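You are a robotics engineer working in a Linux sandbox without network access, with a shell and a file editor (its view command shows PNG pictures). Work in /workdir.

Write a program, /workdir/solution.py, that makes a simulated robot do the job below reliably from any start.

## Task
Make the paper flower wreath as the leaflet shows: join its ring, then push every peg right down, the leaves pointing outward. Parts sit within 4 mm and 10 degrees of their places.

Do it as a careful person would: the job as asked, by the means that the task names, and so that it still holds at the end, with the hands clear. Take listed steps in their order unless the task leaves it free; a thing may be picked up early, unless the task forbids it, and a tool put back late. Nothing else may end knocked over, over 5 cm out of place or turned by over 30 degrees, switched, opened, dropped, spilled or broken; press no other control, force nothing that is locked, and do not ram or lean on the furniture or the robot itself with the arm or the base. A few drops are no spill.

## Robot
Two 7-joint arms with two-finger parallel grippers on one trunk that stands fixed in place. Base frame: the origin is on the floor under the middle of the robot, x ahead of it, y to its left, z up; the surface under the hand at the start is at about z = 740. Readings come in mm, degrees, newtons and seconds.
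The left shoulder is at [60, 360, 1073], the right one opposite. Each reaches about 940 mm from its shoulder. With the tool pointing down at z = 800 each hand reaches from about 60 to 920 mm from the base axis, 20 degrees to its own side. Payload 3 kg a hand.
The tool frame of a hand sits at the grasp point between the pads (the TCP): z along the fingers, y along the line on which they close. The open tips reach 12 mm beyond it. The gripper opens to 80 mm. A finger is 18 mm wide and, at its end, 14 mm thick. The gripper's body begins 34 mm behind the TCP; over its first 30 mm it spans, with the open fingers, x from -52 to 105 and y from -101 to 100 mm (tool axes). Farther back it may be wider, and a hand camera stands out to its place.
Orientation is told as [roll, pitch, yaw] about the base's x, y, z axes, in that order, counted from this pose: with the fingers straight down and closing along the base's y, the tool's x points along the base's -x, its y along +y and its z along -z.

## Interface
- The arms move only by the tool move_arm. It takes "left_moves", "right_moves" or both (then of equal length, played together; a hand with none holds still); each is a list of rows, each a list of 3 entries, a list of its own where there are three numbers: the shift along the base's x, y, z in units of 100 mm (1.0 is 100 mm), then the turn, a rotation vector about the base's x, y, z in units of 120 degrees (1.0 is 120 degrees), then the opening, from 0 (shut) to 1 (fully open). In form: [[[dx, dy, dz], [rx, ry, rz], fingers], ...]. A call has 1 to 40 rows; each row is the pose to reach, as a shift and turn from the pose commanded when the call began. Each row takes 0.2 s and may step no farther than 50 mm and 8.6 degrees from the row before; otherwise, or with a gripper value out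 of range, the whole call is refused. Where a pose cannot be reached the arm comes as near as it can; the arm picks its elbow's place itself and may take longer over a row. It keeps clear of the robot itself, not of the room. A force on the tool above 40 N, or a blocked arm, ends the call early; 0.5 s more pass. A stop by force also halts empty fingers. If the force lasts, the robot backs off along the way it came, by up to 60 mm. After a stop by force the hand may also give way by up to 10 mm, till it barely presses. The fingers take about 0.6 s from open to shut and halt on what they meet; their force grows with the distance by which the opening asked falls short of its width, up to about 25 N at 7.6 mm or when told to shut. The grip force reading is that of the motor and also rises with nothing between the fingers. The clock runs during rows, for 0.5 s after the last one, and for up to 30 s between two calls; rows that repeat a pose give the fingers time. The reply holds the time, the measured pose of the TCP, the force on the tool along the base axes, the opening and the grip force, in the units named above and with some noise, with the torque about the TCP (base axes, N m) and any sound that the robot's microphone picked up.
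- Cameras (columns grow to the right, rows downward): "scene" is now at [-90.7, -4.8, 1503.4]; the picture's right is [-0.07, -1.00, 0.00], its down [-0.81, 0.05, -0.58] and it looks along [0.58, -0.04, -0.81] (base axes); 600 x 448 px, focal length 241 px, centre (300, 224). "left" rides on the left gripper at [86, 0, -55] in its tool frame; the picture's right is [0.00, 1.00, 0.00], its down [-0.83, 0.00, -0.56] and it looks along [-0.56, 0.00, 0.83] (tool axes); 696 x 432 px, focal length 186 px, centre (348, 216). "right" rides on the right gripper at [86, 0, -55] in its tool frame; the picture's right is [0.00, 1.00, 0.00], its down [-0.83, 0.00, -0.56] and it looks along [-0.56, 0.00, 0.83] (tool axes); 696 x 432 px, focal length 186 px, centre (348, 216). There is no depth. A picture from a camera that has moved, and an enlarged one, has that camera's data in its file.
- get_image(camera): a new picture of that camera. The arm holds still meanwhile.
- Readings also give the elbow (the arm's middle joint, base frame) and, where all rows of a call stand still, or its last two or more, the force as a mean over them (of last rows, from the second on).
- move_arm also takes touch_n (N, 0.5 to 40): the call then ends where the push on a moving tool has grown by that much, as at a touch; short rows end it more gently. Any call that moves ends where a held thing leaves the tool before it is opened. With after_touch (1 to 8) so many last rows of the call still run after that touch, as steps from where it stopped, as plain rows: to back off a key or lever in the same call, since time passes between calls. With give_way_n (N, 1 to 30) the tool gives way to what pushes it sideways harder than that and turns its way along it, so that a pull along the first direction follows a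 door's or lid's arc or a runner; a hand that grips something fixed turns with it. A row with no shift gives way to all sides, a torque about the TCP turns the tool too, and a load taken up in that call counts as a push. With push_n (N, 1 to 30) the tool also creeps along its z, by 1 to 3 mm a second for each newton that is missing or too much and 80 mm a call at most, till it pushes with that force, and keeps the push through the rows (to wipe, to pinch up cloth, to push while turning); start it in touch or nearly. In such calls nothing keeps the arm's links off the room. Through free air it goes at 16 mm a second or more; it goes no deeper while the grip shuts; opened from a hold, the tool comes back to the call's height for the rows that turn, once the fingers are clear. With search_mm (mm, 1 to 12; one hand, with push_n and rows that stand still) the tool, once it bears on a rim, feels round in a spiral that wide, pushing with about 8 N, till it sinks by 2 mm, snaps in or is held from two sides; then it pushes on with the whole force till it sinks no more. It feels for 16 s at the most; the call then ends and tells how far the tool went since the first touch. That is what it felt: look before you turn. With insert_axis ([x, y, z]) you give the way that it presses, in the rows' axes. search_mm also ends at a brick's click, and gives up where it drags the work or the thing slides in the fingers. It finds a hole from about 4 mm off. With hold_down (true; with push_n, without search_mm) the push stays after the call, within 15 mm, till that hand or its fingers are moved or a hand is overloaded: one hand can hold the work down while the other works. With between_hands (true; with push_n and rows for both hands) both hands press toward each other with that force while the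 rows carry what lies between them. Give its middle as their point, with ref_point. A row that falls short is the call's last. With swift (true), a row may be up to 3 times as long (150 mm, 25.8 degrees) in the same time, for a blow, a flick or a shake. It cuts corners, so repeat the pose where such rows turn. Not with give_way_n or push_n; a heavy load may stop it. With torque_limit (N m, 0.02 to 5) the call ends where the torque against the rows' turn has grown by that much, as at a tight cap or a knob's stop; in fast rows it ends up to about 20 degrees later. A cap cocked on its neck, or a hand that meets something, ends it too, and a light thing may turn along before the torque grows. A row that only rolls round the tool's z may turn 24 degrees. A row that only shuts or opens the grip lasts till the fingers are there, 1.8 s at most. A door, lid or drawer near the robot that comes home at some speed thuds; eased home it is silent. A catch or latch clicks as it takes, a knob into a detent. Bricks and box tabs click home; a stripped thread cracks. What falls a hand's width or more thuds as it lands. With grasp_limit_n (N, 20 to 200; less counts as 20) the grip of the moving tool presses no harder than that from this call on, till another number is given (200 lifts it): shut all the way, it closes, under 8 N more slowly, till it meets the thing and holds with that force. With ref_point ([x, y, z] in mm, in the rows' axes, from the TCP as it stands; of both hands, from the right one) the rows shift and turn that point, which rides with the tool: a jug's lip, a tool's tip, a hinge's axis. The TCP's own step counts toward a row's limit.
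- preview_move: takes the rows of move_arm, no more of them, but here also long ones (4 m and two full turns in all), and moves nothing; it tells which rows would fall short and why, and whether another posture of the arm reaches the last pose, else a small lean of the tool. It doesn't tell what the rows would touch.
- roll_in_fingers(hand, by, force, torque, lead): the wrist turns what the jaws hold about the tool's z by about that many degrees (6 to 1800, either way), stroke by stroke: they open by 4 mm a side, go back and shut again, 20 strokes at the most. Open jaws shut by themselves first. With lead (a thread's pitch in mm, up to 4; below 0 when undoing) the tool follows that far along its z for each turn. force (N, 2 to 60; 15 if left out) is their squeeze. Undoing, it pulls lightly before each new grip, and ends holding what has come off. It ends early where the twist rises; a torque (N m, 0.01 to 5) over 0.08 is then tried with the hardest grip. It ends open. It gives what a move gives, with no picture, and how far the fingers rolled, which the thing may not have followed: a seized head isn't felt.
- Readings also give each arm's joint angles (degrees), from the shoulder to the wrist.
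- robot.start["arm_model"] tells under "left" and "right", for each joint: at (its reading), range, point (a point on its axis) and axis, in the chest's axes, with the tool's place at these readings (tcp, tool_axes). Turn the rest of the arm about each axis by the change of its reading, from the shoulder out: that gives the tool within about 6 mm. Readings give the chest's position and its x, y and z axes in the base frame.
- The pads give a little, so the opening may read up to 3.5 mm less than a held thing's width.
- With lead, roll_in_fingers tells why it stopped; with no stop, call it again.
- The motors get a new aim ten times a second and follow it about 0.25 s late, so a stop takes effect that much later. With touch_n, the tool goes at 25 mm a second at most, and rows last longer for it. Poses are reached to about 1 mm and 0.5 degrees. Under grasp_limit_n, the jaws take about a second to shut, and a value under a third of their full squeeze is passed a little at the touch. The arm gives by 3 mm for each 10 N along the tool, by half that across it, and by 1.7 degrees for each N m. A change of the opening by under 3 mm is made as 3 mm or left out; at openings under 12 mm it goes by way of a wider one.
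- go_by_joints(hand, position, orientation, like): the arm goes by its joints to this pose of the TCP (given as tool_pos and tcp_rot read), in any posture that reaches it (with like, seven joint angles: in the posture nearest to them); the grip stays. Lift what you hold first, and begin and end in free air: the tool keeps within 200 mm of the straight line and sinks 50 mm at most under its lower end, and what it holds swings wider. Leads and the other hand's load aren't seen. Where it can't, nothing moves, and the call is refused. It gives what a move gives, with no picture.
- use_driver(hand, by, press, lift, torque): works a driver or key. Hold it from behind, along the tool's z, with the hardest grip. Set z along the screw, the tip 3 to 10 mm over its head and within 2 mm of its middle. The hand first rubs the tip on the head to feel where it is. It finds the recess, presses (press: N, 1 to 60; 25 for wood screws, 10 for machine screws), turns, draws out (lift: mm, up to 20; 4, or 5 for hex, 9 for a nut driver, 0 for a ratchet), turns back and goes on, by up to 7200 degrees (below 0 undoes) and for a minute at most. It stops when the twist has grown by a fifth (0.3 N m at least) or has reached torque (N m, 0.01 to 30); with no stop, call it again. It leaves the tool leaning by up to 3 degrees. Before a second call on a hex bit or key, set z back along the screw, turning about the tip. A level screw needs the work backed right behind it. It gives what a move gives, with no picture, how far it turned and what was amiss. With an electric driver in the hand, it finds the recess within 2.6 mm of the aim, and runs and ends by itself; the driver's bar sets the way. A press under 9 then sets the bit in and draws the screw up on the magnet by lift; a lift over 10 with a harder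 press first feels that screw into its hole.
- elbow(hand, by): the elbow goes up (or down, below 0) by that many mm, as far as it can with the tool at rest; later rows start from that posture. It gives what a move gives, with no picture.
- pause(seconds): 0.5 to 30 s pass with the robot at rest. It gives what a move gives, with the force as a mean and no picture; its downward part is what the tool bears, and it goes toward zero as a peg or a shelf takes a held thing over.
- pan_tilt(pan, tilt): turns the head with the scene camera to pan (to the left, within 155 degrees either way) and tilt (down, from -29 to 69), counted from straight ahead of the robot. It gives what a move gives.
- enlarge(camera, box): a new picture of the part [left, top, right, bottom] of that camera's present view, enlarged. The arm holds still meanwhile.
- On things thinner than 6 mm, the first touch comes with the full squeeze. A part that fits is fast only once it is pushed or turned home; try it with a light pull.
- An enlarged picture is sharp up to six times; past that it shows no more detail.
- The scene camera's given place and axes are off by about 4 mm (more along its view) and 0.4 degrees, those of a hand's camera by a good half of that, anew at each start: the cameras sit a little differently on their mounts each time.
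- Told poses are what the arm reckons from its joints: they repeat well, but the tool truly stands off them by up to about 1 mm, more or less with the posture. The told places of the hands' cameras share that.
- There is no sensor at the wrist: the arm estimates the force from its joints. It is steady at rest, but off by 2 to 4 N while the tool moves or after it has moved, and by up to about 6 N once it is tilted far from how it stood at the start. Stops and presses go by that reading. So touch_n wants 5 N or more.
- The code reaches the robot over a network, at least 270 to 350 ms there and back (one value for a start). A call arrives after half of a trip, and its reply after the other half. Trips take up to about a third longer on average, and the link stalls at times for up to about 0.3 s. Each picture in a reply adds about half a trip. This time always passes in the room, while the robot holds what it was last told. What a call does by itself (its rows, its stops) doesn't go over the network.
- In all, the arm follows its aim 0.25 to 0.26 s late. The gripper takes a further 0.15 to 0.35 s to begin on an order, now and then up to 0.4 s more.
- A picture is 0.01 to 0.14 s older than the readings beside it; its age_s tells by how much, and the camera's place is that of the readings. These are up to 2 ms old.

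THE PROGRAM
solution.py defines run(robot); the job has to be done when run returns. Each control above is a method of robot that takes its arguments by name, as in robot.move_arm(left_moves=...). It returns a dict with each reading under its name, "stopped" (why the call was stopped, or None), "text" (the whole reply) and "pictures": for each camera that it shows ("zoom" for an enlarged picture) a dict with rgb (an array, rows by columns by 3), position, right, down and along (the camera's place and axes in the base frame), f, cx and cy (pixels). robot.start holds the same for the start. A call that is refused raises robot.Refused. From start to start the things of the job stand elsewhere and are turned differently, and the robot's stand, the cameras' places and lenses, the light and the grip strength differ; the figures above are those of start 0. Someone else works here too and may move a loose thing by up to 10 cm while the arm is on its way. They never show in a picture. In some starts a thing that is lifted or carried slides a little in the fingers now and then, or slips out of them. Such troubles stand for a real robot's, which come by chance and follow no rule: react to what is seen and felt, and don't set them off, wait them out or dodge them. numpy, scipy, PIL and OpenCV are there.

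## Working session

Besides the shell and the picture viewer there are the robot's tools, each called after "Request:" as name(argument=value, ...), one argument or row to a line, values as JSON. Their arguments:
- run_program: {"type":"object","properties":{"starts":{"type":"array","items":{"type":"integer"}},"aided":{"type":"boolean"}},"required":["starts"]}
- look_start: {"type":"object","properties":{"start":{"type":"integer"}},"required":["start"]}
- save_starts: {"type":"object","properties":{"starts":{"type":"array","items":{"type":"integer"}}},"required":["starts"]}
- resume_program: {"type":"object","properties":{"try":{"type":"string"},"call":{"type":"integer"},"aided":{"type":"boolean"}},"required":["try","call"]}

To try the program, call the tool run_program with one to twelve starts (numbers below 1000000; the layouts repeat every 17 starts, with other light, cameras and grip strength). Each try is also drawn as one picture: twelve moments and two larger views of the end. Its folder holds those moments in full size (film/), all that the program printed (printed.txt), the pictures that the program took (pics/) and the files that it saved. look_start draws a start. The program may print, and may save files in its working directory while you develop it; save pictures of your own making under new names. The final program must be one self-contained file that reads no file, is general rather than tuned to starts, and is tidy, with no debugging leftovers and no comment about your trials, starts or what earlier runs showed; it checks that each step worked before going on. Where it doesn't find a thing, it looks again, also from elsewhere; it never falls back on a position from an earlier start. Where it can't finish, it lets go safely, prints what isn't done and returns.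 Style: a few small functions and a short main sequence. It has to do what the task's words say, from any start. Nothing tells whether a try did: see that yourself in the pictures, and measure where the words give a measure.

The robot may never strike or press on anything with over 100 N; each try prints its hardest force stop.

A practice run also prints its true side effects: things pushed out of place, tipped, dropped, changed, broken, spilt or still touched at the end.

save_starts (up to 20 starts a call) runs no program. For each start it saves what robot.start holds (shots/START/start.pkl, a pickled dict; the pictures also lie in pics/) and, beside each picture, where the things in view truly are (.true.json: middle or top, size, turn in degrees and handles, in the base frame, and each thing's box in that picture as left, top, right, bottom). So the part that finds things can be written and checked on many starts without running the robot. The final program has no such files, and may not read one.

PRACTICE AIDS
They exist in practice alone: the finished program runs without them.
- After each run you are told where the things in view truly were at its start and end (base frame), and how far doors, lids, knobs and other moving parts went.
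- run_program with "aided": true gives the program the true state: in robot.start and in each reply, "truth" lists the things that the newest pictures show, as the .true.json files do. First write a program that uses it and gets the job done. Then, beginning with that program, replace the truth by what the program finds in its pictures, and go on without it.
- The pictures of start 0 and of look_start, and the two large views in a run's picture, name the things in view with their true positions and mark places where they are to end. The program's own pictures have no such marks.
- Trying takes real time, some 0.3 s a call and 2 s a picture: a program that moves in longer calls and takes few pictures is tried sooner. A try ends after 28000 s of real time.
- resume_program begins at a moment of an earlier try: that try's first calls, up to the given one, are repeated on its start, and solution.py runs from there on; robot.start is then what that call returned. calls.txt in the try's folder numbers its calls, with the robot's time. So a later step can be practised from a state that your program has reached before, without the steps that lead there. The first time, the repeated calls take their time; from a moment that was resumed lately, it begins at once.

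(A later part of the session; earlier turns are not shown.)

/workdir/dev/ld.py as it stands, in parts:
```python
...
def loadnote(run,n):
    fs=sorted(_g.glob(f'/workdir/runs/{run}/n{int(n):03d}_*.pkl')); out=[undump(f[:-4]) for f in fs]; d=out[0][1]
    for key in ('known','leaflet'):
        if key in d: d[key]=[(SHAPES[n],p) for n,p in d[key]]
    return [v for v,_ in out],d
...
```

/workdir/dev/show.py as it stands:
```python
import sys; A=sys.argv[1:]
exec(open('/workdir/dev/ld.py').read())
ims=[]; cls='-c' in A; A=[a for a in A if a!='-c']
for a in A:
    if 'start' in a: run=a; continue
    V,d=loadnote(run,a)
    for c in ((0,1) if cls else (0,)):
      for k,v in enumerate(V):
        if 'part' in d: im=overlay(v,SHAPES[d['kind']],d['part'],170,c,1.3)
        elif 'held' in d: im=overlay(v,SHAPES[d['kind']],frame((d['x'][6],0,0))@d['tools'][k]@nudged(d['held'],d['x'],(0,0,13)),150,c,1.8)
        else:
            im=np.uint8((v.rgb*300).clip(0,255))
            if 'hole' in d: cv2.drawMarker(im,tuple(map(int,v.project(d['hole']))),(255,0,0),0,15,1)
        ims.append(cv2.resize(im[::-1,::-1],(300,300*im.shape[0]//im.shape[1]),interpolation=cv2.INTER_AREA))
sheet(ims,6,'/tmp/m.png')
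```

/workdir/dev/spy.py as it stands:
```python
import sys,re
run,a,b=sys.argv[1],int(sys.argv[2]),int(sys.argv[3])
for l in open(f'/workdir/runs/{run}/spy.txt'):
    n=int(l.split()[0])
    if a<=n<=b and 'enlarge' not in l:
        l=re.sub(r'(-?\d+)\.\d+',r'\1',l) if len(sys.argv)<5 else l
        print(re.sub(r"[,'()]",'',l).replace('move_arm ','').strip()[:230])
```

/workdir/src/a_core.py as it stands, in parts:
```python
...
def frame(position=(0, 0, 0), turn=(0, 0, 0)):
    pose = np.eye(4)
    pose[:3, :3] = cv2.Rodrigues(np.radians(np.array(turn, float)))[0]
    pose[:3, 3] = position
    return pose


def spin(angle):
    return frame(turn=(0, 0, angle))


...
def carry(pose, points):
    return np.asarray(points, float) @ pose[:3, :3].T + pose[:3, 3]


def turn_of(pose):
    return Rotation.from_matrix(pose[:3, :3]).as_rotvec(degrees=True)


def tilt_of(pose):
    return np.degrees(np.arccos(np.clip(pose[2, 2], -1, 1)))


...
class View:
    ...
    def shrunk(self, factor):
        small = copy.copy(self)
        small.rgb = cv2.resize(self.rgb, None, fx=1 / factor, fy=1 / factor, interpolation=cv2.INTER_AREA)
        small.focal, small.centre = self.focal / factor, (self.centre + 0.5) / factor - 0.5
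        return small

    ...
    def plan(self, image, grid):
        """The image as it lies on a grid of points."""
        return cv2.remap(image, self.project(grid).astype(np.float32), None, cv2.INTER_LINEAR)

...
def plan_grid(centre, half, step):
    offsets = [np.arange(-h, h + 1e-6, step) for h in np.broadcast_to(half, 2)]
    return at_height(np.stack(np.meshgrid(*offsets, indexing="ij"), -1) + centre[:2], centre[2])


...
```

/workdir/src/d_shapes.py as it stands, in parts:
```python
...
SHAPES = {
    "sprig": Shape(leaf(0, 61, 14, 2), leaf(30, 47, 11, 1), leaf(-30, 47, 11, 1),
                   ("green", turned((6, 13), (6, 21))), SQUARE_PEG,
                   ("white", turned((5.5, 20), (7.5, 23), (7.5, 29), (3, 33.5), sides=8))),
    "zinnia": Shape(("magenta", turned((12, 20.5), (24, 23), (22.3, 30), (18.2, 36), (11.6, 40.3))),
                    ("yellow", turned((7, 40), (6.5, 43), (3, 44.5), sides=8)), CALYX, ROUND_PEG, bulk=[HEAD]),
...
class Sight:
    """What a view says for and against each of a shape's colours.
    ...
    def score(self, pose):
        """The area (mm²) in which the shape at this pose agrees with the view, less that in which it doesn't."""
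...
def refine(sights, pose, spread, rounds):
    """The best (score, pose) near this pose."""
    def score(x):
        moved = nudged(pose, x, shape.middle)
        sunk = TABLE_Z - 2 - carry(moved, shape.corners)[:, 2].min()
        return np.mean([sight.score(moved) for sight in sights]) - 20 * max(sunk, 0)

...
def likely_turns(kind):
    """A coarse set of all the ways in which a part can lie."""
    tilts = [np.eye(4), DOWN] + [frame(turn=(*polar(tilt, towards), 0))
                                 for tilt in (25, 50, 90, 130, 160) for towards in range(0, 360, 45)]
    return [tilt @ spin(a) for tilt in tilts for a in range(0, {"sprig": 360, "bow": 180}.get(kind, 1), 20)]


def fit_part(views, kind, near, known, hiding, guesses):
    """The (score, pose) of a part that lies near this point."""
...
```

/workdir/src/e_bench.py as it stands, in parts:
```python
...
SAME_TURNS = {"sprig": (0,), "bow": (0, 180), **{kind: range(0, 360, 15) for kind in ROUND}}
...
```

```bash
cd /workdir; for r in runs/019_start*; do echo $r $(grep " gap " $r/log.txt | cut -d' ' -f2,4,5 | tr '\n' '|'); done | cut -c1-400; python3 dev/spy.py 019_start2 103 108 x | cut -c1-200; python3 dev/spy.py 019_start2 221 225 x| cut -c1-200; echo arcs; for r in runs/023_start*; do python3 - $r <<'E'
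import sys,re
out=[]
for l in open(sys.argv[1]+'/spy.txt'):
    m=re.search(r"\('r', 1, \[[^\]]*\], \[[^\]]*\], \[[^\]]*\], ([\d.]+), ([\d.]+)",l)
    if m and float(m[2])>23 and float(m[1])>40 and (not out or out[-1][0]!=m[1]): out.append((m[1],m[2]))
print(sys.argv[1],out[:6])
E
done
```

```text
runs/019_start0 c102 44.8 [|c139 45.9 [-0.24|c176 45.9 [|c213 44.0 [|c253 45.1 [-0.36|c301 17.8 [|
runs/019_start2 c45 13.9 [|c105 39.4 [|c148 38.9 [|c193 38.3 [|c222 41.6 [|c300 71.3 [|
103 161.5 l 2 [293.6 170.9 822.6] [2.2 -1.4 -103.0] [1.0 0.0 1.8] 60.1 [-4 -4 51 174 26 7 -82]
104 165.5 l 7 [294.1 171.2 781.3] [2.3 -1.7 -102.6] [0.8 0.4 0.9] 60.1 [-55 -30 117 163 91 26 -127]
105 167.4 l 1 [294.1 171.0 781.2] [2.3 -1.7 -102.7] [1.0 0.2 1.1] 39.4 [-55 -31 117 163 91 26 -127] heard: crack
106 168.9 l 3 [294.1 171.1 801.5] [2.3 -1.7 -102.7] [0.2 -0.3 0.0] 39.4 [-49 -25 109 165 82 23 -121]
107 172.2 l 12 [457.3 124.1 855.1] [15.0 -0.1 -179.9] [0.6 0.1 0.8] 39.4 [-92 -16 125 144 59 30 -198]
108 173.7 l 3 [457.3 123.9 959.8] [15.0 -0.1 -179.8] [0.2 -0.9 0.1] 39.4 [-94 14 120 148 2 32 -155]
221 360.7 r 7 [310.7 30.0 781.8] [-0.7 -16.4 63.0] [1.2 0.7 -2.4] 59.8 [49 25 17 147 45 -11 -45]
222 362.5 r 1 [310.7 30.1 781.7] [-1.1 -16.6 63.1] [0.6 1.6 -2.7] 41.6 [49 25 17 147 45 -11 -45] heard: crack
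223 364.1 r 3 [310.9 30.3 801.6] [-1.1 -16.6 63.1] [-0.1 2.1 -1.6] 41.6 [55 21 11 148 46 -8 -45]
224 366.9 r 10 [456.7 124.4 855.1] [15.2 -0.1 0.0] [-0.5 0.5 -1.5] 41.6 [74 30 -24 116 44 30 16]
225 370.2 l 12 [457.2 314.5 904.4] [0.0 0.2 -90.1] [0.3 0.1 2.0] 80.1 [1 -7 6 156 1 31 -84]
arcs
runs/023_start10 [('46.1', '27.8')]
runs/023_start12 [('46.0', '33.7')]
runs/023_start13 [('46.2', '24.2'), ('46.0', '23.8')]
runs/023_start15 [('45.8', '35.4')]
runs/023_start4 [('46.0', '24.8')]
runs/023_start5 [('46.1', '31.1'), ('45.8', '30.2'), ('46.1', '31.0')]
runs/023_start7 [('46.0', '36.5')]
runs/023_start9 [('46.0', '24.6')]
```

```bash
cd /workdir; for r in runs/02[01]_start*; do python3 - $r <<'E'
import sys,re
out=[]
for l in open(sys.argv[1]+'/spy.txt'):
    m=re.search(r"\('r', 1, \[[^\]]*\], \[[^\]]*\], \[[^\]]*\], ([\d.]+), ([\d.]+)",l)
    if m and float(m[2])>23 and float(m[1])>40 and (not out or out[-1][0]!=m[1]): out.append((m[1],m[2]))
print(sys.argv[1],out[:6])
E
done; grep -h " gap " runs/019_start[02]/log.txt | head -12; ls runs | tr '\n' ' '; ls runs/023_start5 | grep -v '^n[0-9]' | head -20
```

```text
runs/020_start0 [('45.9', '25.3')]
runs/020_start2 [('46.0', '43.5'), ('45.8', '43.9')]
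runs/020_start3 [('46.0', '41.0'), ('45.8', '41.2'), ('45.5', '41.0'), ('45.8', '40.8'), ('46.0', '41.2'), ('45.8', '40.9')]
runs/020_start6 []
runs/021_start1 [('45.9', '23.3'), ('46.1', '23.1')]
runs/021_start13 [('46.2', '24.6'), ('46.0', '24.3')]
runs/021_start3 [('46.0', '40.7'), ('45.8', '40.1')]
runs/021_start4 [('46.0', '24.7')]
runs/021_start6 []
runs/021_start9 []
18 c102 gap 44.8 [ 1.01  0.29 -0.29  0.21 -0.18 -0.31]
25 c139 gap 45.9 [-0.24  0.15  0.24 -0.19  0.31  0.01]
32 c176 gap 45.9 [ 0.49 -0.28 -0.46 -0.01 -0.13  0.03]
39 c213 gap 44.0 [ 0.01 -0.04  0.45  0.03  0.09 -0.07]
48 c253 gap 45.1 [-0.36  0.43  0.47  0.08  0.04 -0.06]
59 c301 gap 17.8 [ 0.16 -0.09 -0.01  0.12  0.34 -0.03]
6 c45 gap 13.9 [ 0.45  0.2  -0.01 -0.07  0.29 -0.16]
22 c105 gap 39.4 [ 0.84 -0.56  0.72 -0.07 -0.03 -0.1 ]
29 c148 gap 38.9 [ 0.25  0.6  -0.48 -0.19  0.24 -0.15]
38 c193 gap 38.3 [ 1.12  0.62 -0.09 -0.32 -0.17  0.15]
43 c222 gap 41.6 [ 0.15 -0.54 -0.22  0.29 -0.16  0.01]
57 c300 gap 71.3 [ 0.06  0.21  0.83  0.31  0.02 -0.28]
002_start1 003_start0 004_start0 005_start0 006_start0 006_start6 006_start7 006_start8 007_start0 007_start1 007_start10 007_start11 007_start2 007_start3 007_start4 007_start5 007_start6 007_start7 007_start8 007_start9 008_start12 008_start13 008_start14 008_start15 008_start16 009_start0 010_start0 011_start0 012_start0 013_start0 014_start0 015_start0 016_start0 016_start1 017_start0 017_start1 018_start0 019_start0 019_start2 020_start0 020_start2 020_start3 020_start6 021_start1 021_start13 021_start3 021_start4 021_start6 021_start9 022_start3 023_start10 023_start12 023_start13 023_start15 023_start4 023_start5 023_start7 023_start9 calls.txt
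film
film.png
log.txt
pics
printed.txt
solution.py
spy.txt
```

```bash
cd /workdir; python3 - <<'E'
import glob,re
for f in sorted(glob.glob('runs/023*/log.txt')):
    print(f.split('/')[1])
    kind=None; seq=[]
    for l in open(f):
        w=l.split()
        if len(w)<3: continue
        if w[2]=='held': kind=w[3]; hx=re.findall(r'\[([^\]]*)\]',l)[0].split(); seq=[]
        if w[2]=='seat': k=w[3]
        if w[2]=='tap' and kind: seq.append((w[3],w[5],l.strip().split(',')[-1].strip(' ]')))
        if w[2]=='rock' and kind: seq.append(('r',w[3],''))
        if w[2]=='check' and kind=='sprig':
            c=[float(x) for x in re.findall(r'\[([^\]]*)\]',l)[0].split()]
            print('  ',w[0],kind,k,'n',len(seq),'last',seq[-2:], 'check',[round(x,1) for x in c])
E
cat runs/023_start13/printed.txt | cut -c1-600 | tail -20
```

```text
023_start10
   59 sprig 0 n 4 last [('4', '12.16', '-0.5'), ('6.5', '12.37', '13.2')] check [1.4, -1.7, 1.1, -3.0, 0.9, 0.1]
   74 sprig 1 n 4 last [('4', '11.73', '-0.4'), ('6.5', '12.53', '12.6')] check [0.7, 0.0, 2.8, 0.7, 2.5, 0.6]
   89 sprig 3 n 4 last [('4', '12.07', '1.7'), ('6.5', '13.87', '11.3')] check [1.4, 1.6, 1.3, 4.2, 0.6, -1.0]
   114 sprig 2 n 4 last [('4', '12.28', '2.6'), ('6.5', '13.77', '12.3')] check [0.9, -1.1, 3.1, -0.3, 3.7, 0.8]
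023_start12
   58 sprig 3 n 4 last [('4', '12.31', '0.5'), ('6.5', '13.21', '12.4')] check [1.7, 1.5, 1.3, 3.4, 0.4, -1.6]
   73 sprig 0 n 4 last [('4', '12.07', '0.4'), ('6.5', '12.57', '13.9')] check [1.0, -0.6, 2.2, -2.1, 2.6, -0.4]
   88 sprig 1 n 4 last [('4', '12.59', '1.2'), ('6.5', '13.78', '12.9')] check [-0.2, -0.7, 2.0, -0.2, 2.6, 0.5]
   103 sprig 2 n 4 last [('4', '12.69', '-0.7'), ('6.5', '14.19', '11.4')] check [1.1, -0.4, 2.9, 0.1, 3.0, 0.5]
023_start13
   56 sprig 0 n 4 last [('4', '12.0', '1.0'), ('6.5', '13.2', '11.9')] check [0.7, -1.1, 1.8, -3.0, 1.3, 0.1]
   74 sprig 3 n 7 last [('r', '12.75', ''), ('6.5', '13.15', '15.0')] check [0.8, 1.5, 1.9, 3.2, 0.1, 3.2]
   89 sprig 1 n 4 last [('4', '12.36', '1.1'), ('6.5', '14.66', '12.0')] check [0.5, -2.2, 2.6, -0.9, 2.7, 0.7]
   104 sprig 2 n 4 last [('4', '12.6', '-0.1'), ('6.5', '13.3', '13.4')] check [1.3, 0.1, 2.8, 0.2, 3.1, 0.2]
023_start15
   68 sprig 3 n 4 last [('4', '11.86', '0.6'), ('6.5', '12.96', '11.3')] check [1.4, 2.0, 0.8, 5.2, 0.2, -0.6]
   91 sprig 0 n 7 last [('r', '11.79', ''), ('6.5', '13.19', '14.0')] check [1.8, -1.8, 0.7, -3.1, 0.1, 0.5]
   106 sprig 1 n 4 last [('4', '10.72', '3.4'), ('6.5', '13.62', '14.1')] check [1.0, -0.9, 1.2, -0.9, 0.2, 2.7]
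   127 sprig 2 n 4 last [('4', '12.45', '-1.6'), ('6.5', '13.34', '10.1')] check [1.1, -0.8, 2.1, 1.0, 2.4, 0.5]
023_start4
   47 sprig 3 n 4 last [('4', '12.65', '-0.5'), ('6.5', '13.45', '8.8')] check [0.9, 2.0, 1.5, 4.8, 1.1, -0.6]
   62 sprig 0 n 4 last [('4', '11.88', '2.0'), ('6.5', '12.18', '13.2')] check [1.6, -0.7, 1.1, -1.4, 0.2, 0.9]
   77 sprig 2 n 4 last [('4', '12.47', '0.3'), ('6.5', '13.86', '11.2')] check [1.1, 0.0, 2.6, 0.4, 2.6, 0.5]
   92 sprig 1 n 4 last [('4', '11.75', '2.2'), ('6.5', '12.25', '17.4')] check [-0.1, -0.8, 2.5, -0.4, 2.4, 0.1]
023_start5
   59 sprig 0 n 4 last [('4', '11.91', '3.0'), ('6.5', '12.61', '14.7')] check [0.8, -0.8, 2.2, -2.6, 2.0, -0.2]
   77 sprig 3 n 7 last [('r', '12.73', ''), ('6.5', '13.33', '13.0')] check [0.8, 1.2, 0.3, 4.1, -1.7, 4.4]
   92 sprig 1 n 4 last [('4', '11.93', '1.4'), ('6.5', '12.93', '13.3')] check [0.2, -0.9, 2.0, 1.0, 2.0, 1.1]
   107 sprig 2 n 4 last [('4', '12.47', '0.7'), ('6.5', '13.57', '15.2')] check [1.1, -0.1, 2.6, 0.4, 3.8, 0.1]
023_start7
   57 sprig 0 n 4 last [('4', '12.14', '2.7'), ('6.5', '13.04', '15.2')] check [1.5, -0.8, 1.0, -2.8, 1.1, -0.0]
   73 sprig 3 n 5 last [('4', '12.86', '-0.2'), ('6.5', '14.45', '9.5')] check [1.6, 2.0, 1.1, 5.5, 0.6, -1.5]
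   88 sprig 1 n 4 last [('4', '12.45', '2.7'), ('6.5', '13.24', '14.7')] check [1.3, 0.0, 2.0, -0.8, 2.3, 0.1]
   103 sprig 2 n 4 last [('4', '12.34', '-0.5'), ('6.5', '14.04', '12.6')] check [0.4, -0.3, 3.0, 0.9, 3.9, 0.9]
023_start9
   57 sprig 3 n 4 last [('4', '12.62', '1.1'), ('6.5', '13.02', '11.2')] check [1.3, 1.9, 0.7, 3.5, 0.7, -1.0]
   72 sprig 0 n 4 last [('4', '11.62', '3.0'), ('6.5', '12.92', '14.3')] check [1.3, -1.6, 1.2, -4.4, 0.6, 0.4]
   87 sprig 2 n 4 last [('4', '12.28', '3.8'), ('6.5', '13.77', '14.3')] check [0.4, -0.4, 1.6, 0.8, 2.6, 0.7]
   119 sprig 1 n 4 last [('4', '11.64', '3.4'), ('6.5', '12.24', '17.0')] check [0.8, -0.2, 1.7, 0.5, 1.9, 0.4]
Trying again: the left hand did not get to [455. -25. 855.].
The wreath is done.
```

```bash
cd /workdir; grep -H SETBACK runs/02[0-3]*/log.txt | sed 's/runs.//; s/.log.txt:/ /; s/SETBACK//' | awk '{r=$1; $1="";$2="";$3=""; print r, $0}' | cut -c1-110 | sed 's/\[.*//' | sort | uniq -c | cut -c1-130; grep -ho "heard: [a-z ]*" runs/023*/spy.txt | sort | uniq -c; nproc
```

```text
      1 020_start0    no way to put the sprig in as it is held None
      7 020_start2    no loose marigold is in sight None
      2 020_start2    no way to put the sprig in as it is held None
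      1 020_start2    the marigold does not sit right None
      1 020_start2    the right hand did not get to 
      7 020_start3    lost sight of the joint None
      1 020_start3    the arc is not where it was None
      8 020_start6    lost sight of the joint None
      1 020_start6    the fingers missed the zinnia None
      5 021_start1    no way to look at the zinnia None
      6 021_start1    the sprig does not sit right None
      3 021_start13    the fingers met something beside the zinnia stopped in row 5 (left hand): the force on the tool
      7 021_start13    the fingers met something beside the zinnia stopped in row 6 (left hand): the force on the tool
      3 021_start13    the fingers met something beside the zinnia stopped in row 6 (right hand): the force on the too
      1 021_start13    the fingers met something beside the zinnia stopped in row 7 (left hand): the force on the tool
      1 021_start13    the hole for the sprig is not in sight None
      4 021_start13    the right hand did not get to 
      1 021_start4    the hole for the sprig is not in sight None
      4 021_start4    the sprig does not sit right None
      4 021_start4    the sprig has moved None
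      1 021_start4    the sprig is not where it was None
      1 021_start6    the fingers met something beside the sprig stopped in row 7 (left hand): the force on the tool c
      1 021_start6    the fingers met something beside the sprig stopped in row 7 (right hand): the force on the tool 
      1 021_start6    the right hand did not get to 
      2 021_start6    the sprig does not sit right None
      1 021_start9    the zinnia has moved None
      1 023_start10    the fingers missed the arc None
      2 023_start10    the sprig has moved None
      1 023_start12    the arc is not where it was None
      1 023_start13    the left hand did not get to 
      2 023_start15    the fingers met something beside the sprig stopped in row 6 (left hand): the force on the tool 
      1 023_start15    the right hand did not get to 
      1 023_start15    the sprig has moved None
      1 023_start5    the left hand did not get to 
      1 heard: crack
2
```

```bash
cd /workdir; grep -n -B4 -A3 "missed the arc" runs/023_start10/log.txt | cut -c1-200; grep -n -B3 -A4 "not where it was" runs/023_start12/log.txt | cut -c1-200; grep -n -B4 -A4 "sprig has moved" runs/023_start10/log.txt | cut -c1-200; grep -n -B3 -A6 "did not get to" runs/023_start13/log.txt | cut -c1-200
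```

```text
16-16 c72 ends [0.24 0.03 0.19]
17-17 c77 survey 2 spr[ 681. -371.] spr[711. 391.] spr[ 843. -335.] spr[702. 196.] zin[627. 184.] zin[381. 409.] zin[570. 310.] zin[492. 391.] mar[498. 313.] mar[417. 313.] mar[378.  46.] mar[405. -53
18-18 c80 see_arc 179 [ 422.97 -265.7   766.57    0.09   -0.4     0.31]
19-19 c80 ends [-320.38  268.2     3.47]
20:20 c83 SETBACK the fingers missed the arc None
21-21 c89 survey 2 spr[ 681. -371.] spr[711. 391.] spr[702. 196.] spr[ 843. -335.] zin[627. 184.] zin[381. 409.] zin[570. 313.] zin[492. 391.] mar[498. 313.] mar[417. 313.] mar[378.  46.] mar[405. -53
22-22 c92 see_arc 172 [555.4   24.5  766.74   0.04  -0.06   0.08]
23-23 c96 see_arc 160 [555.85  24.99 766.61   0.37  -0.37  90.33]
16-16 c76 ends [ 0.18  0.44 -0.24]
17-17 c81 survey 2 spr[ 619. -410.] spr[ 625. -182.] spr[679. 226.] spr[649. 328.] zin[442. 181.] zin[442. 337.] zin[367. 334.] zin[490. 229.] mar[448. 259.] mar[370. 259.] mar[ 397. -188.] mar[553. 1
18-18 c84 see_arc 17 [ 410.72 -273.99  746.95   -2.39  -12.78  -16.91]
19:19 c84 SETBACK the arc is not where it was None
20-20 c90 survey 2 spr[ 619. -410.] spr[ 625. -182.] spr[679. 226.] spr[649. 328.] zin[442. 337.] zin[442. 181.] zin[367. 334.] zin[490. 229.] mar[448. 259.] mar[370. 259.] mar[ 397. -188.] mar[553. 1
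21-21 c93 see_arc 179 [504.96 -25.87 766.17   0.05  -0.28  -0.34]
22-22 c97 see_arc 173 [504.4  -24.98 766.4    0.43  -0.14  89.32]
23-23 c100 see_arc 178 [ 427.87 -305.45  766.4     0.23   -0.5     1.75]
90-90 c362 survey 0 spr[ 843. -335.] zin[627. 187.] zin[381. 409.] zin[570. 313.] zin[492. 391.] mar[498. 313.] mar[417. 313.] mar[378.  46.] mar[405. -53.] bow[585. 391.]
91-91 c369 part right sprig 309.12 [ 870.88 -316.59  770.54   68.76 -165.56   -1.91] 178.58
92-92 c370 grasp 38.03 [ 870.94 -316.64  773.54   44.86   14.98  -13.02] [  0.   0.  -3.  -0. 160.   0.] 7
93-93 c374 still -14.07 [ 1.06 -2.18]
94:94 c374 SETBACK the sprig has moved None
95-95 c380 survey 0 spr[ 843. -335.] zin[627. 184.] zin[381. 409.] zin[570. 313.] zin[492. 391.] mar[498. 313.] mar[417. 313.] mar[378.  46.] mar[405. -53.] bow[585. 391.]
96-96 c388 part right sprig 318.67 [ 870.55 -316.35  770.54   69.43 -165.37   -1.44] 178.88
97-97 c389 grasp 38.03 [ 870.6  -316.38  773.54   45.36   14.84  -13.09] [ -0.  -0.  -3.   0. 160.   0.] 7
98-98 c392 still -37.08 [ 1.55 -2.34]
99:99 c392 SETBACK the sprig has moved None
100-100 c398 survey 0 spr[ 843. -335.] zin[627. 184.] zin[384. 409.] zin[570. 313.] zin[492. 391.] mar[498. 313.] mar[417. 313.] mar[378.  46.] mar[405. -53.] bow[585. 391.]
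101-101 c405 part right sprig 898.23 [ 831.2  -358.98  740.8    -6.44    9.46   42.47] 11.19
102-102 c406 grasp 12.38 [ 834.89 -352.4   777.98  133.56  -16.55   -0.58] [-0.    0.69 37.94 -7.85  7.85 89.75] 15
103-103 c410 still 1445.8 [ 0.27 -1.1 ]
212-212 c816 grasp 8.94 [333.34 257.53 781.47 -46.4   14.94  33.22] [ -0.35   0.6   36.94  -5.24  -9.07 -59.84] 46
213-213 c820 still 1643.16 [-0.1  0.4]
214-214 c822 gap 45.2 18.5 [1.3, -3.9, 0.5]
215:215 c824 SETBACK the left hand did not get to [455. -25. 855.] stopped in row 9 (left hand): the held thing left the tool; the commanded pose is now the measured one
216-216 c826 set_down [ 371.23 -220.02  767.  ] [ 371.18 -220.56  785.92   30.      4.66   -8.78] 0.0
217-217 c838 survey 0 mar[365. 221.] bow[491. 413.]
218-218 c845 part left marigold 1679.44 [341.89 215.41 751.07 -14.39  45.96   8.98] 48.1
219-219 c846 grasp 10.42 [ 364.64  224.67  773.11 -168.62  -14.88   24.71] [  0.    -0.    33.   -31.26   0.   177.27] 46
220-220 c850 still 1578.9 [-1.78 -0.43]
221-221 c852 gap 46.0 18.1 [-0.3, -3.5, -0.6]
```

```bash
cd /workdir; python3 dev/show.py 023_start10 91 96 101 93 103; grep -h " part " runs/023*/log.txt | awk '{print $5, int($6/100)*100}' | sort | uniq -c | awk '{printf "%s:%s x%s, ", $2,$3,$1}'
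```

```text
bow:1000 x1, bow:1100 x1, bow:1500 x1, bow:1600 x2, bow:1700 x1, bow:1800 x6, bow:1900 x2, bow:2000 x2, marigold:1500 x1, marigold:1600 x1, marigold:1700 x1, marigold:1800 x1, marigold:1900 x8, marigold:2000 x25, marigold:2100 x4, marigold:2200 x10, marigold:2300 x15, marigold:2400 x7, sprig:1000 x12, sprig:1100 x19, sprig:1200 x5, sprig:1300 x1, sprig:1400 x7, sprig:1500 x4, sprig:1600 x7, sprig:1700 x1, sprig:1800 x3, sprig:1900 x1, sprig:2000 x2, sprig:300 x2, sprig:600 x1, sprig:700 x1, sprig:800 x1, sprig:900 x3, zinnia:1000 x1, zinnia:1200 x1, zinnia:1300 x1, zinnia:1400 x15, zinnia:1500 x34, zinnia:1600 x12, zinnia:1700 x4, zinnia:1800 x1, 
```

View /tmp/m.png

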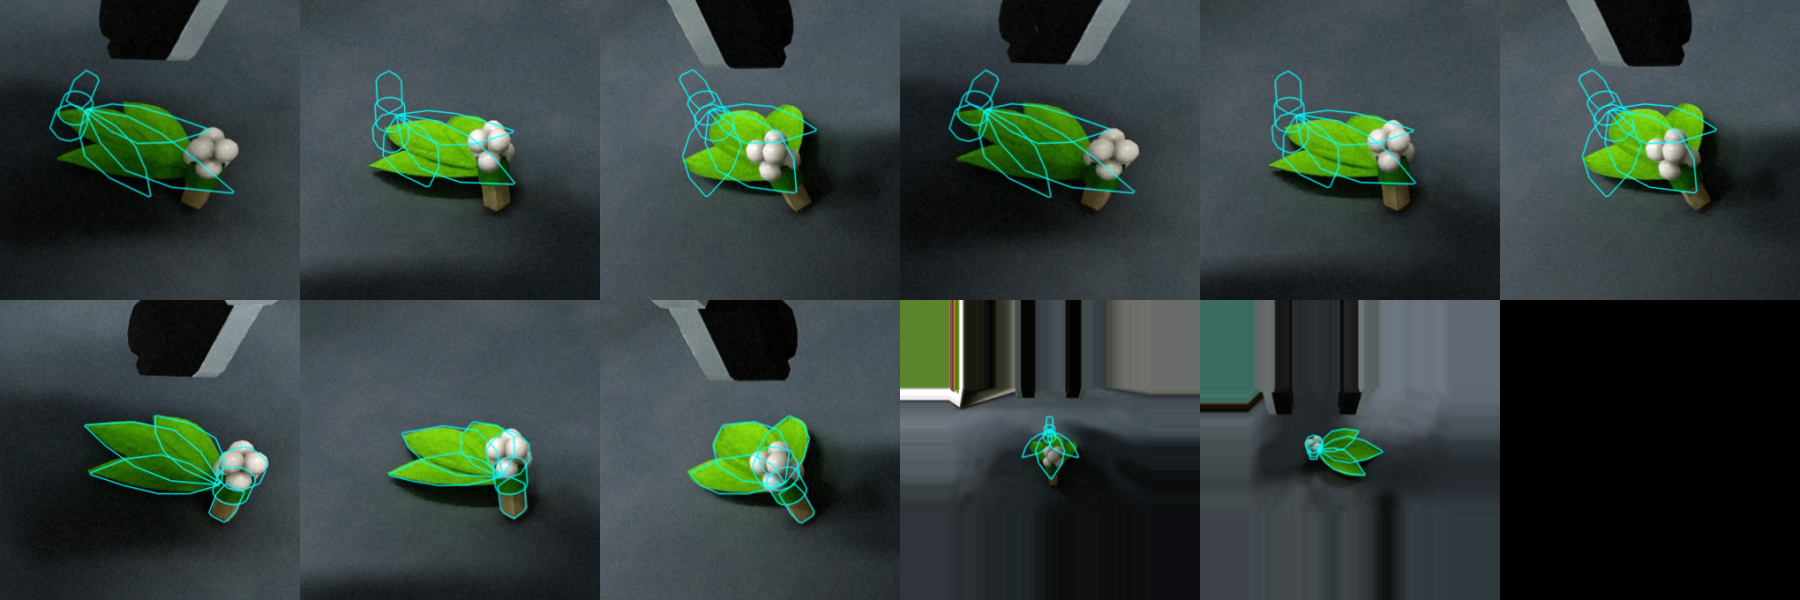

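```bash
cd /workdir; cat dev/ld.py; cat > /tmp/t6.py <<'E'
exec(open('/workdir/dev/ld.py').read())
import time
V,d=loadnote('023_start10',101); true=d['part']
for n in (91,96):
    V,d=loadnote('023_start10',n)
    shape=SHAPES['sprig']; near=d['point']; known=d['known']; hiding=d['leaflet']
    coarse, fine = ([Sight(view.shrunk(factor), shape, near, known, hiding) for view in V] for factor in (5, 2))
    print('true', np.mean([s.score(true) for s in coarse]), np.mean([s.score(true) for s in fine]), carry(true,shape.middle), carry(true,shape.corners)[:,2].min(), 'near',near)
    grid = np.stack([plan_grid((*near[:2], z), 36, 3) for z in range(745, 796, 3)])
    filled = np.min([[s.view.plan(s.evidence[..., 0], layer) for layer in grid] for s in fine], 0).clip(0)
    centre = grid.reshape(-1, 3)[gaussian_filter(filled, 4, mode="constant").argmax()]
    print('centre',centre)
    poses = [frame(centre) @ turn @ frame(-shape.middle) for turn in likely_turns('sprig')]
    sc=np.array([sum(sight.score(pose) for sight in coarse)/3 for pose in poses])
    ang=np.array([norm(turn_of(inv(true)@p)) for p in poses])
    o=np.argsort(-sc)
    print(np.c_[sc[o],ang[o]][:32].round().T)
    print('close',[(int(np.where(o==k)[0][0]),round(ang[k]),round(sc[k])) for k in np.argsort(ang)[:6]])
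    t=time.time()
    for k in range(4):
        s,p=fit_part(V,'sprig',near,known,hiding,()); print(round(s),round(norm(turn_of(inv(true)@p))),end=' | ')
    print(time.time()-t)
E
python3 /tmp/t6.py
```

```text
import sys; sys.path.insert(0,'/workdir')
import glob as _g
for _f in sorted(_g.glob('/workdir/src/[a-y]_*.py'))+['/workdir/src/z_dbg.py']: exec(compile(open(_f).read(),_f,'exec'))
def undump(name):
    d=pickle.load(open(name+'.pkl','rb')); v=View.__new__(View); vars(v).update(d.pop('view'))
    v.rgb=np.float32(Image.open(name+'.jpg'))/215; return v,d
def draw_arcs(v,poses,out,tabs=None,dz=(0,)):
    im=np.uint8((v.rgb*215).clip(0,255)).copy(); im=cv2.resize(im,None,fx=2,fy=2)
    for k,T in enumerate(poses):
        for z in dz:
            for l in arc_outline(bool(tabs and tabs[k])): cv2.polylines(im,[np.int32((v.project(carry(T,at_height(l,z)))*2+.5)*16)],True,[(255,0,0),(0,0,255),(255,255,0),(255,0,255)][k%4],1,cv2.LINE_AA,4)
    Image.fromarray(im).save(out)
PAL=dict(green=(0,200,0),yellow=(255,230,0),wood=(200,120,60),magenta=(255,0,255),red=(255,0,0),mat=(0,70,110),white=(255,255,255))
def cimg(c): return np.uint8(sum(c[k][...,None]*np.array(PAL[k]) for k in c if k in PAL).clip(0,255))
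def sheet(ims,cols,out,w=None):
    if w: ims=[cv2.resize(i,(w,int(i.shape[0]*w/i.shape[1])),interpolation=cv2.INTER_AREA) for i in ims]
    H=max(i.shape[0] for i in ims); W=max(i.shape[1] for i in ims); M=np.zeros((H*-(-len(ims)//cols),W*cols,3),np.uint8)
    for k,i in enumerate(ims): M[k//cols*H:k//cols*H+i.shape[0],k%cols*W:k%cols*W+i.shape[1]]=i
    Image.fromarray(M).save(out)
def u8(v): return np.uint8((v.rgb*215).clip(0,255))
import json
def truth(s):
    T=json.load(open(_g.glob(f'/workdir/shots/{s}/pics/*scene.true.json')[0])); return T if isinstance(T,list) else T.get('things',T)
def loadnote(run,n):
    fs=sorted(_g.glob(f'/workdir/runs/{run}/n{int(n):03d}_*.pkl')); out=[undump(f[:-4]) for f in fs]; d=out[0][1]
    for key in ('known','leaflet'):
        if key in d: d[key]=[(SHAPES[n],p) for n,p in d[key]]
    return [v for v,_ in out],d
def overlay(v,shape,pose,half=None,cls=False,gain=1):
    im=cimg(v.colours()) if cls else np.uint8((v.rgb*215*gain).clip(0,255))
    im=np.ascontiguousarray(im)
    for c,o in shape.outlines(v,pose): cv2.polylines(im,[o],True,(0,255,255),1,cv2.LINE_AA,4)
    if half:
        u=v.project(carry(pose,shape.middle)); im=cv2.getRectSubPix(im,(2*half,2*half),tuple(map(float,u)))
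    return im
true 832.8850694839167 830.0236774004164 [ 857.71 -333.85  749.84] 740.2195989628937 near [ 843.15 -335.46  767.  ]
centre [ 846.15 -335.46  757.  ]
[[453. 433. 384. 357. 335. 327. 315. 308. 289. 289. 285. 285. 281. 277. 267. 265. 264. 259. 252. 249. 243. 225. 214. 213. 211. 211. 209. 208. 201. 197. 194. 194.]
 [171. 171. 158. 178. 180. 173. 171. 171. 175. 171. 176. 169. 168. 138. 158. 145. 178. 179. 173. 127. 158. 170. 172. 171. 156. 167. 178. 160. 168. 152. 173. 140.]]
close [(125, 11, 55), (135, 14, 38), (82, 17, 97), (80, 21, 99), (96, 21, 82), (295, 23, -84)]
310 170 | 309 169 | 310 174 | 307 175 | 7.583291053771973
true 849.7122019218135 861.8139564382773 [ 857.71 -333.85  749.84] 740.2195989628937 near [ 843.15 -335.46  767.  ]
centre [ 846.15 -332.46  757.  ]
[[436. 414. 365. 349. 320. 314. 309. 296. 291. 279. 277. 271. 269. 267. 258. 254. 253. 252. 251. 250. 245. 239. 237. 232. 226. 217. 214. 204. 203. 202. 190. 190.]
 [171. 171. 158. 178. 171. 175. 180. 173. 171. 168. 158. 171. 176. 178. 127. 172. 169. 145. 179. 138. 158. 173. 173. 167. 171. 114. 175. 118. 173. 178. 152.  21.]]
close [(151, 11, 30), (105, 14, 76), (97, 17, 89), (31, 21, 190), (98, 21, 86), (194, 23, -15)]
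322 174 | 317 169 | 317 169 | 321 174 | 7.533834934234619
```

```bash
cd /workdir; cat > /tmp/t7.py <<'E'
exec(open('/workdir/dev/ld.py').read())
import re,time
cases=[]
for f in sorted(_g.glob('/workdir/runs/02[13]_start*/log.txt')):
    L=[l.split() for l in open(f)]
    for i,w in enumerate(L):
        if len(w)>5 and w[2]=='part' and w[4] in('sprig','bow') and not (i+1<len(L) and L[i+1][2]=='check'):
            cases.append((f.split('/')[3],int(w[0]),w[4],float(w[5])))
print(len(cases))
def fit(views,kind,near,known,hiding,core,first):
    shape = SHAPES[kind]
    coarse = [Sight(view.shrunk(5), shape, near, known, hiding) for view in views]
    fine = [Sight(view.shrunk(2), shape, near, known, hiding) for view in views]
    grid = np.stack([plan_grid((*near[:2], z), 36, 3) for z in range(745, 796, 3)])
    filled = np.min([[s.view.plan(s.evidence[..., 0], layer) for layer in grid] for s in fine], 0).clip(0)
    centre = grid.reshape(-1, 3)[gaussian_filter(filled, 4, mode="constant").argmax()]
    return coarse,fine,centre
out=[]
for run,n,kind,sc in cases:
    V,d=loadnote(run,n)
    coarse,fine,centre=fit(V,kind,d['point'],d['known'],d['leaflet'],0,0)
    print(run,n,kind,round(sc),round(tilt_of(d['part'])),carry(inv(d['part']),centre).round())
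E
python3 /tmp/t7.py | awk 'NR==1||NR%2==0' | cut -c1-70 | column -c 200
```

```text
bash: column: command not found
```

```bash
cd /workdir; python3 /tmp/t7.py > /tmp/t7.out; head -1 /tmp/t7.out; tail -n +2 /tmp/t7.out | sed 's/_start/s/; s/sprig/s/' | tr -s ' ' | tr '\n' ';' | cut -c1-4500
```

```text
96
021s1 29 s 1727 9 [30. 1. 16.];021s1 45 s 1252 2 [44. 5. 4.];021s1 59 s 1928 2 [31. -1. 13.];021s1 73 s 1710 11 [28. -1. 15.];021s1 89 s 838 3 [41. -2. 7.];021s1 104 s 1513 11 [28. -2. 23.];021s1 119 s 951 3 [38. -1. 7.];021s1 135 s 927 2 [40. 1. 7.];021s1 151 s 914 3 [39. -1. 7.];021s1 167 s 1460 1 [40. 2. 8.];021s1 357 bow 1937 0 [-5. -1. 19.];021s13 46 s 1869 11 [29. 2. 17.];021s13 60 s 1450 4 [28. -0. 19.];021s13 74 s 1579 11 [32. 0. 17.];021s13 88 s 1492 4 [30. 1. 19.];021s13 108 s 1493 10 [32. 0. 17.];021s13 118 s 1448 10 [31. -0. 17.];021s13 128 s 1620 11 [31. -2. 17.];021s13 138 s 1395 10 [32. 0. 18.];021s13 148 s 1704 12 [28. -1. 17.];021s3 45 s 1940 2 [31. -0. 13.];021s3 59 s 1556 4 [30. 2. 18.];021s3 74 s 1328 11 [28. 3. 22.];021s3 98 s 1702 12 [28. 1. 14.];021s4 31 s 1693 17 [28. -2. 13.];021s4 51 s 1156 25 [30. 3. 19.];021s4 65 s 2135 2 [31. 0. 14.];021s4 81 s 875 4 [44. -1. 8.];021s4 106 s 1466 20 [29. 3. 16.];021s4 121 s 1004 3 [41. 0. 7.];021s4 137 s 849 4 [39. -2. 4.];021s4 153 s 226 4 [39. 1. -1.];021s4 157 s 1006 4 [41. -0. 5.];021s4 168 s 1909 170 [29. -0. 22.];021s4 175 s 1584 158 [30. 1. 22.];021s4 181 s 1703 162 [27. 0. 26.];021s4 187 s 1294 156 [30. -1. 21.];021s6 58 s 1266 10 [34. 1. 16.];021s6 63 s 1302 10 [34. 1. 16.];021s6 78 s 1249 11 [33. 1. 17.];021s6 83 s 1127 11 [33. 1. 18.];021s6 97 s 963 24 [28. 7. 18.];021s6 124 s 1951 3 [31. 0. 15.];021s6 140 s 949 1 [38. 1. 6.];021s6 158 s 1422 3 [44. -3. 7.];021s6 272 bow 1200 90 [-3. -1. 25.];021s6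 278 bow 1016 62 [ 2. 1. 24.];021s6 284 bow 960 61 [ 1. 2. 24.];021s6 291 bow 1416 98 [ 5. -1. 24.];021s6 297 bow 980 62 [ 2. 3. 22.];023s10 46 s 1648 11 [31. 2. 17.];023s10 61 s 1501 4 [31. -1. 19.];023s10 76 s 1430 3 [30. -0. 18.];023s10 91 s 309 179 [31. 4. 14.];023s10 96 s 319 179 [29. 6. 14.];023s10 101 s 898 11 [25. 9. 22.];023s10 236 bow 1911 0 [ 4. -1. 19.];023s12 45 s 1615 10 [30. -1. 17.];023s12 60 s 1198 19 [30. -1. 18.];023s12 75 s 1156 19 [30. 2. 17.];023s12 90 s 1612 12 [30. 1. 17.];023s12 225 bow 1792 3 [-7. -3. 16.];023s13 43 s 1823 11 [28. -1. 16.];023s13 58 s 1468 4 [28. 0. 18.];023s13 76 s 1581 10 [32. 0. 17.];023s13 91 s 1481 5 [30. 1. 18.];023s13 233 bow 1181 60 [ 1. -1. 25.];023s15 45 s 2071 2 [30. 1. 13.];023s15 50 s 1464 14 [29. 1. 16.];023s15 55 s 670 22 [35. 10. 17.];023s15 70 s 1470 13 [32. 1. 17.];023s15 75 s 1011 13 [32. 3. 17.];023s15 93 s 1630 10 [30. -1. 17.];023s15 108 s 1859 5 [31. -0. 13.];023s15 114 s 1653 11 [30. 1. 17.];023s15 249 bow 1023 62 [ 2. 1. 24.];023s4 34 s 1645 16 [28. -2. 15.];023s4 49 s 1149 25 [28. 6. 18.];023s4 64 s 2044 3 [30. 0. 13.];023s4 79 s 1431 21 [29. 3. 16.];023s4 214 bow 2000 32 [11. 0. 23.];023s5 46 s 1811 11 [30. 1. 16.];023s5 61 s 1093 23 [27. -6. 19.];023s5 79 s 1784 11 [27. -0. 16.];023s5 94 s 1186 17 [31. -0. 19.];023s5 243 bow 1968 1 [-5. -1. 19.];023s7 44 s 1658 11 [31. 1. 17.];023s7 59 s 1568 11 [30. -1. 17.];023s7 75 s 1296 22 [27. 4. 21.];023s7 90 s 744 10 [31. -4. 19.];023s7 225 bow 1861 1 [ 6. -1. 19.];023s9 44 s 1432 11 [30. 4. 17.];023s9 59 s 1922 3 [31. -1. 16.];023s9 74 s 1532 18 [31. 3. 17.];023s9 89 s 1305 13 [34. -2. 24.];023s9 241 bow 2008 1 [ 1. 0. 19.];
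```

```bash
cd /workdir; cat > /tmp/t8.py <<'E'
exec(open('/workdir/dev/ld.py').read())
import time
cases=[('023_start10',91),('023_start10',96),('023_start15',55),('023_start7',90),('021_start6',97),('023_start5',61),('023_start4',49),('021_start4',168),('021_start4',187),('023_start9',89),('023_start12',60),('023_start15',75),('021_start6',278),('021_start6',291),('023_start4',214)]
def search(coarse,kind,centre,stages,size):
    shape=SHAPES[kind]
    poses = [frame(centre) @ turn @ frame(-shape.middle) for turn in likely_turns(kind)]
    poses.sort(key=lambda pose: -sum(sight.score(pose) for sight in coarse))
    spread = np.array([4, 4, 4, 12, 12, 12])
    for count, rounds in stages:
        found = [refine(coarse, pose, spread, rounds) for pose in poses[:count]]
        found.sort(key=lambda fit: -fit[0])
        poses = [pose for _, pose in found]
    return found[0]
variants={'old':((30,6),(4,10)),'a':((150,2),(25,5),(4,10)),'b':((100,3),(20,5),(4,10))}
res={k:[] for k in variants}; T={k:0 for k in variants}
rg=np.random.default_rng(int(sys.argv[1]))
for run,n in cases:
    V,d=loadnote(run,n); kind=d['kind']; shape=SHAPES[kind]
    true=loadnote(run,101)[1]['part'] if run=='023_start10' else d['part']
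    coarse = [Sight(view.shrunk(5), shape, d['point'], d['known'], d['leaflet']) for view in V]
    for rep_ in range(2):
        off=rg.normal(size=3); off*=13/norm(off)
        centre=carry(true,shape.middle)+off
        for k,st in variants.items():
            t=time.time(); s,p=search(coarse,kind,centre,st,32); T[k]+=time.time()-t
            res[k].append(int(min(norm(turn_of(inv(true)@p@spin(a))) for a in SAME_TURNS[kind])<20))
for k in variants: print(k,''.join(map(str,res[k])),sum(res[k]),round(T[k]/len(res[k]),1))
E
OMP_NUM_THREADS=1 python3 /tmp/t8.py 1 & OMP_NUM_THREADS=1 python3 /tmp/t8.py 2; wait
```

```text
old 111111111111111111111010110111 27 1.9
a 111111111111111111111110111111 29 4.0
b 111111111111111111111110111111 29 3.7
old 111111011111011111111010111111 26 1.9
a 111111111111111111111011111111 29 4.0
b 111111011111111111111011111111 28 3.7
```

```bash
cd /workdir; grep -H " ring " runs/02[13]*/log.txt | cut -c1-120; for r in runs/023*; do echo $r $(grep " cal right" $r/log.txt | cut -c1-70) $(grep " part " $r/log.txt | tail -1| cut -c1-110); done; cat start0/pics/000_scene.json | head -30; ls start0 start0/pics shots/0/pics
```

```text
runs/021_start1/log.txt:27 c128 ring [ 0.45 -0.62 -0.19  0.19 -0.05  0.12]
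runs/021_start13/log.txt:44 c194 ring [ 0.2   0.29 -0.38  0.13 -0.15 -0.52]
runs/021_start3/log.txt:43 c199 ring [ 0.5   0.01 -0.16 -0.01 -0.04  0.09]
runs/021_start4/log.txt:29 c129 ring [ 0.36 -0.1   0.11 -0.18  0.04 -0.  ]
runs/021_start6/log.txt:56 c238 ring [-0.17 -0.39  0.59  0.37  0.1   0.01]
runs/023_start10/log.txt:44 c187 ring [ 0.28  0.34  0.7   0.18  0.15 -0.34]
runs/023_start12/log.txt:43 c182 ring [-0.27  0.34 -0.2   0.36 -0.06 -0.54]
runs/023_start13/log.txt:41 c172 ring [ 0.04  0.09 -0.37  0.09 -0.17 -0.03]
runs/023_start15/log.txt:43 c179 ring [ 0.46  0.81  0.37  0.17  0.17 -0.27]
runs/023_start4/log.txt:32 c147 ring [ 0.29  0.41  0.04  0.17  0.02 -0.44]
runs/023_start5/log.txt:44 c191 ring [ 0.35 -1.41 -0.67  0.47 -0.08  0.1 ]
runs/023_start7/log.txt:42 c199 ring [ 0.54  0.07 -0.41 -0.41 -0.08 -0.09]
runs/023_start9/log.txt:42 c181 ring [-0.12 -0.66  0.2   0.34  0.25  0.36]
runs/023_start10 2 c23 cal right 787 [555.15 24.54 767. 0. 0. 0.22] [ 3.18 248 c953 part left bow 1832.22 [691.86 25.99 754.19 -1.18 -0.84 90.23] 1.31
runs/023_start12 2 c24 cal right 772 [504.98 -26.17 767. 0. 0. -0.02] [ 0.4 237 c925 part left bow 1547.54 [644.51 -25.79 753.19 -3.79 -3.53 90.03] 4.67
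runs/023_start13 2 c23 cal right 805 [455.23 -25.02 767. 0. 0. 0.15] [-0.79 245 c950 part left bow 1849.84 [589.87 -23.09 754.09 -1.14 -0.72 91.33] 1.21
runs/023_start15 2 c24 cal right 663 [504.59 75.71 767. 0. 0. -0.08] [-0.68 261 c994 part left bow 1879.09 [641.25 75.05 753.77 -2.23 -1.54 90.82] 2.43
runs/023_start4 2 c23 cal right 769 [556. 24.77 767. 0. 0. -0.09] [-0.83 226 c918 part left bow 1824.83 [693.31 26.09 754.25 -0.28 -0.47 88.69] 0.5
runs/023_start5 2 c24 cal right 695 [454.96 24.59 767. 0. 0. 0.03] [-0.99 255 c994 part left bow 1866.53 [589.91 23.74 754.35 -0.81 -0.41 90.53] 0.81
runs/023_start7 2 c23 cal right 663 [505.23 -25.56 767. 0. 0. -0.37] [-3.11 237 c949 part left bow 1681.1 [644.17 -26.78 754.12 -3.67 -3.75 88.33] 4.74
runs/023_start9 2 c23 cal right 654 [604.63 25.01 767. 0. 0. -0.13] [ 1.67 253 c1018 part left bow 1686.78 [744.28 23.56 753.97 -3.05 -2.7 90.05] 3.67
{"position": [-90.7, -4.8, 1503.4], "right": [-0.0655, -0.9979, 0.0], "down": [-0.8108, 0.0532, -0.5828], "along": [0.5816, -0.0382, -0.8126], "f": 241.2, "cx": 300.0, "cy": 224.0, "age_s": 0.026}shots/0/pics:
000_left.json
000_left.png
000_left.true.json
000_right.json
000_right.png
000_right.true.json
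000_scene.json
000_scene.png
000_scene.true.json

start0:
pics

start0/pics:
000_left.json
000_left.png
000_right.json
000_right.png
000_scene.json
000_scene.png
```

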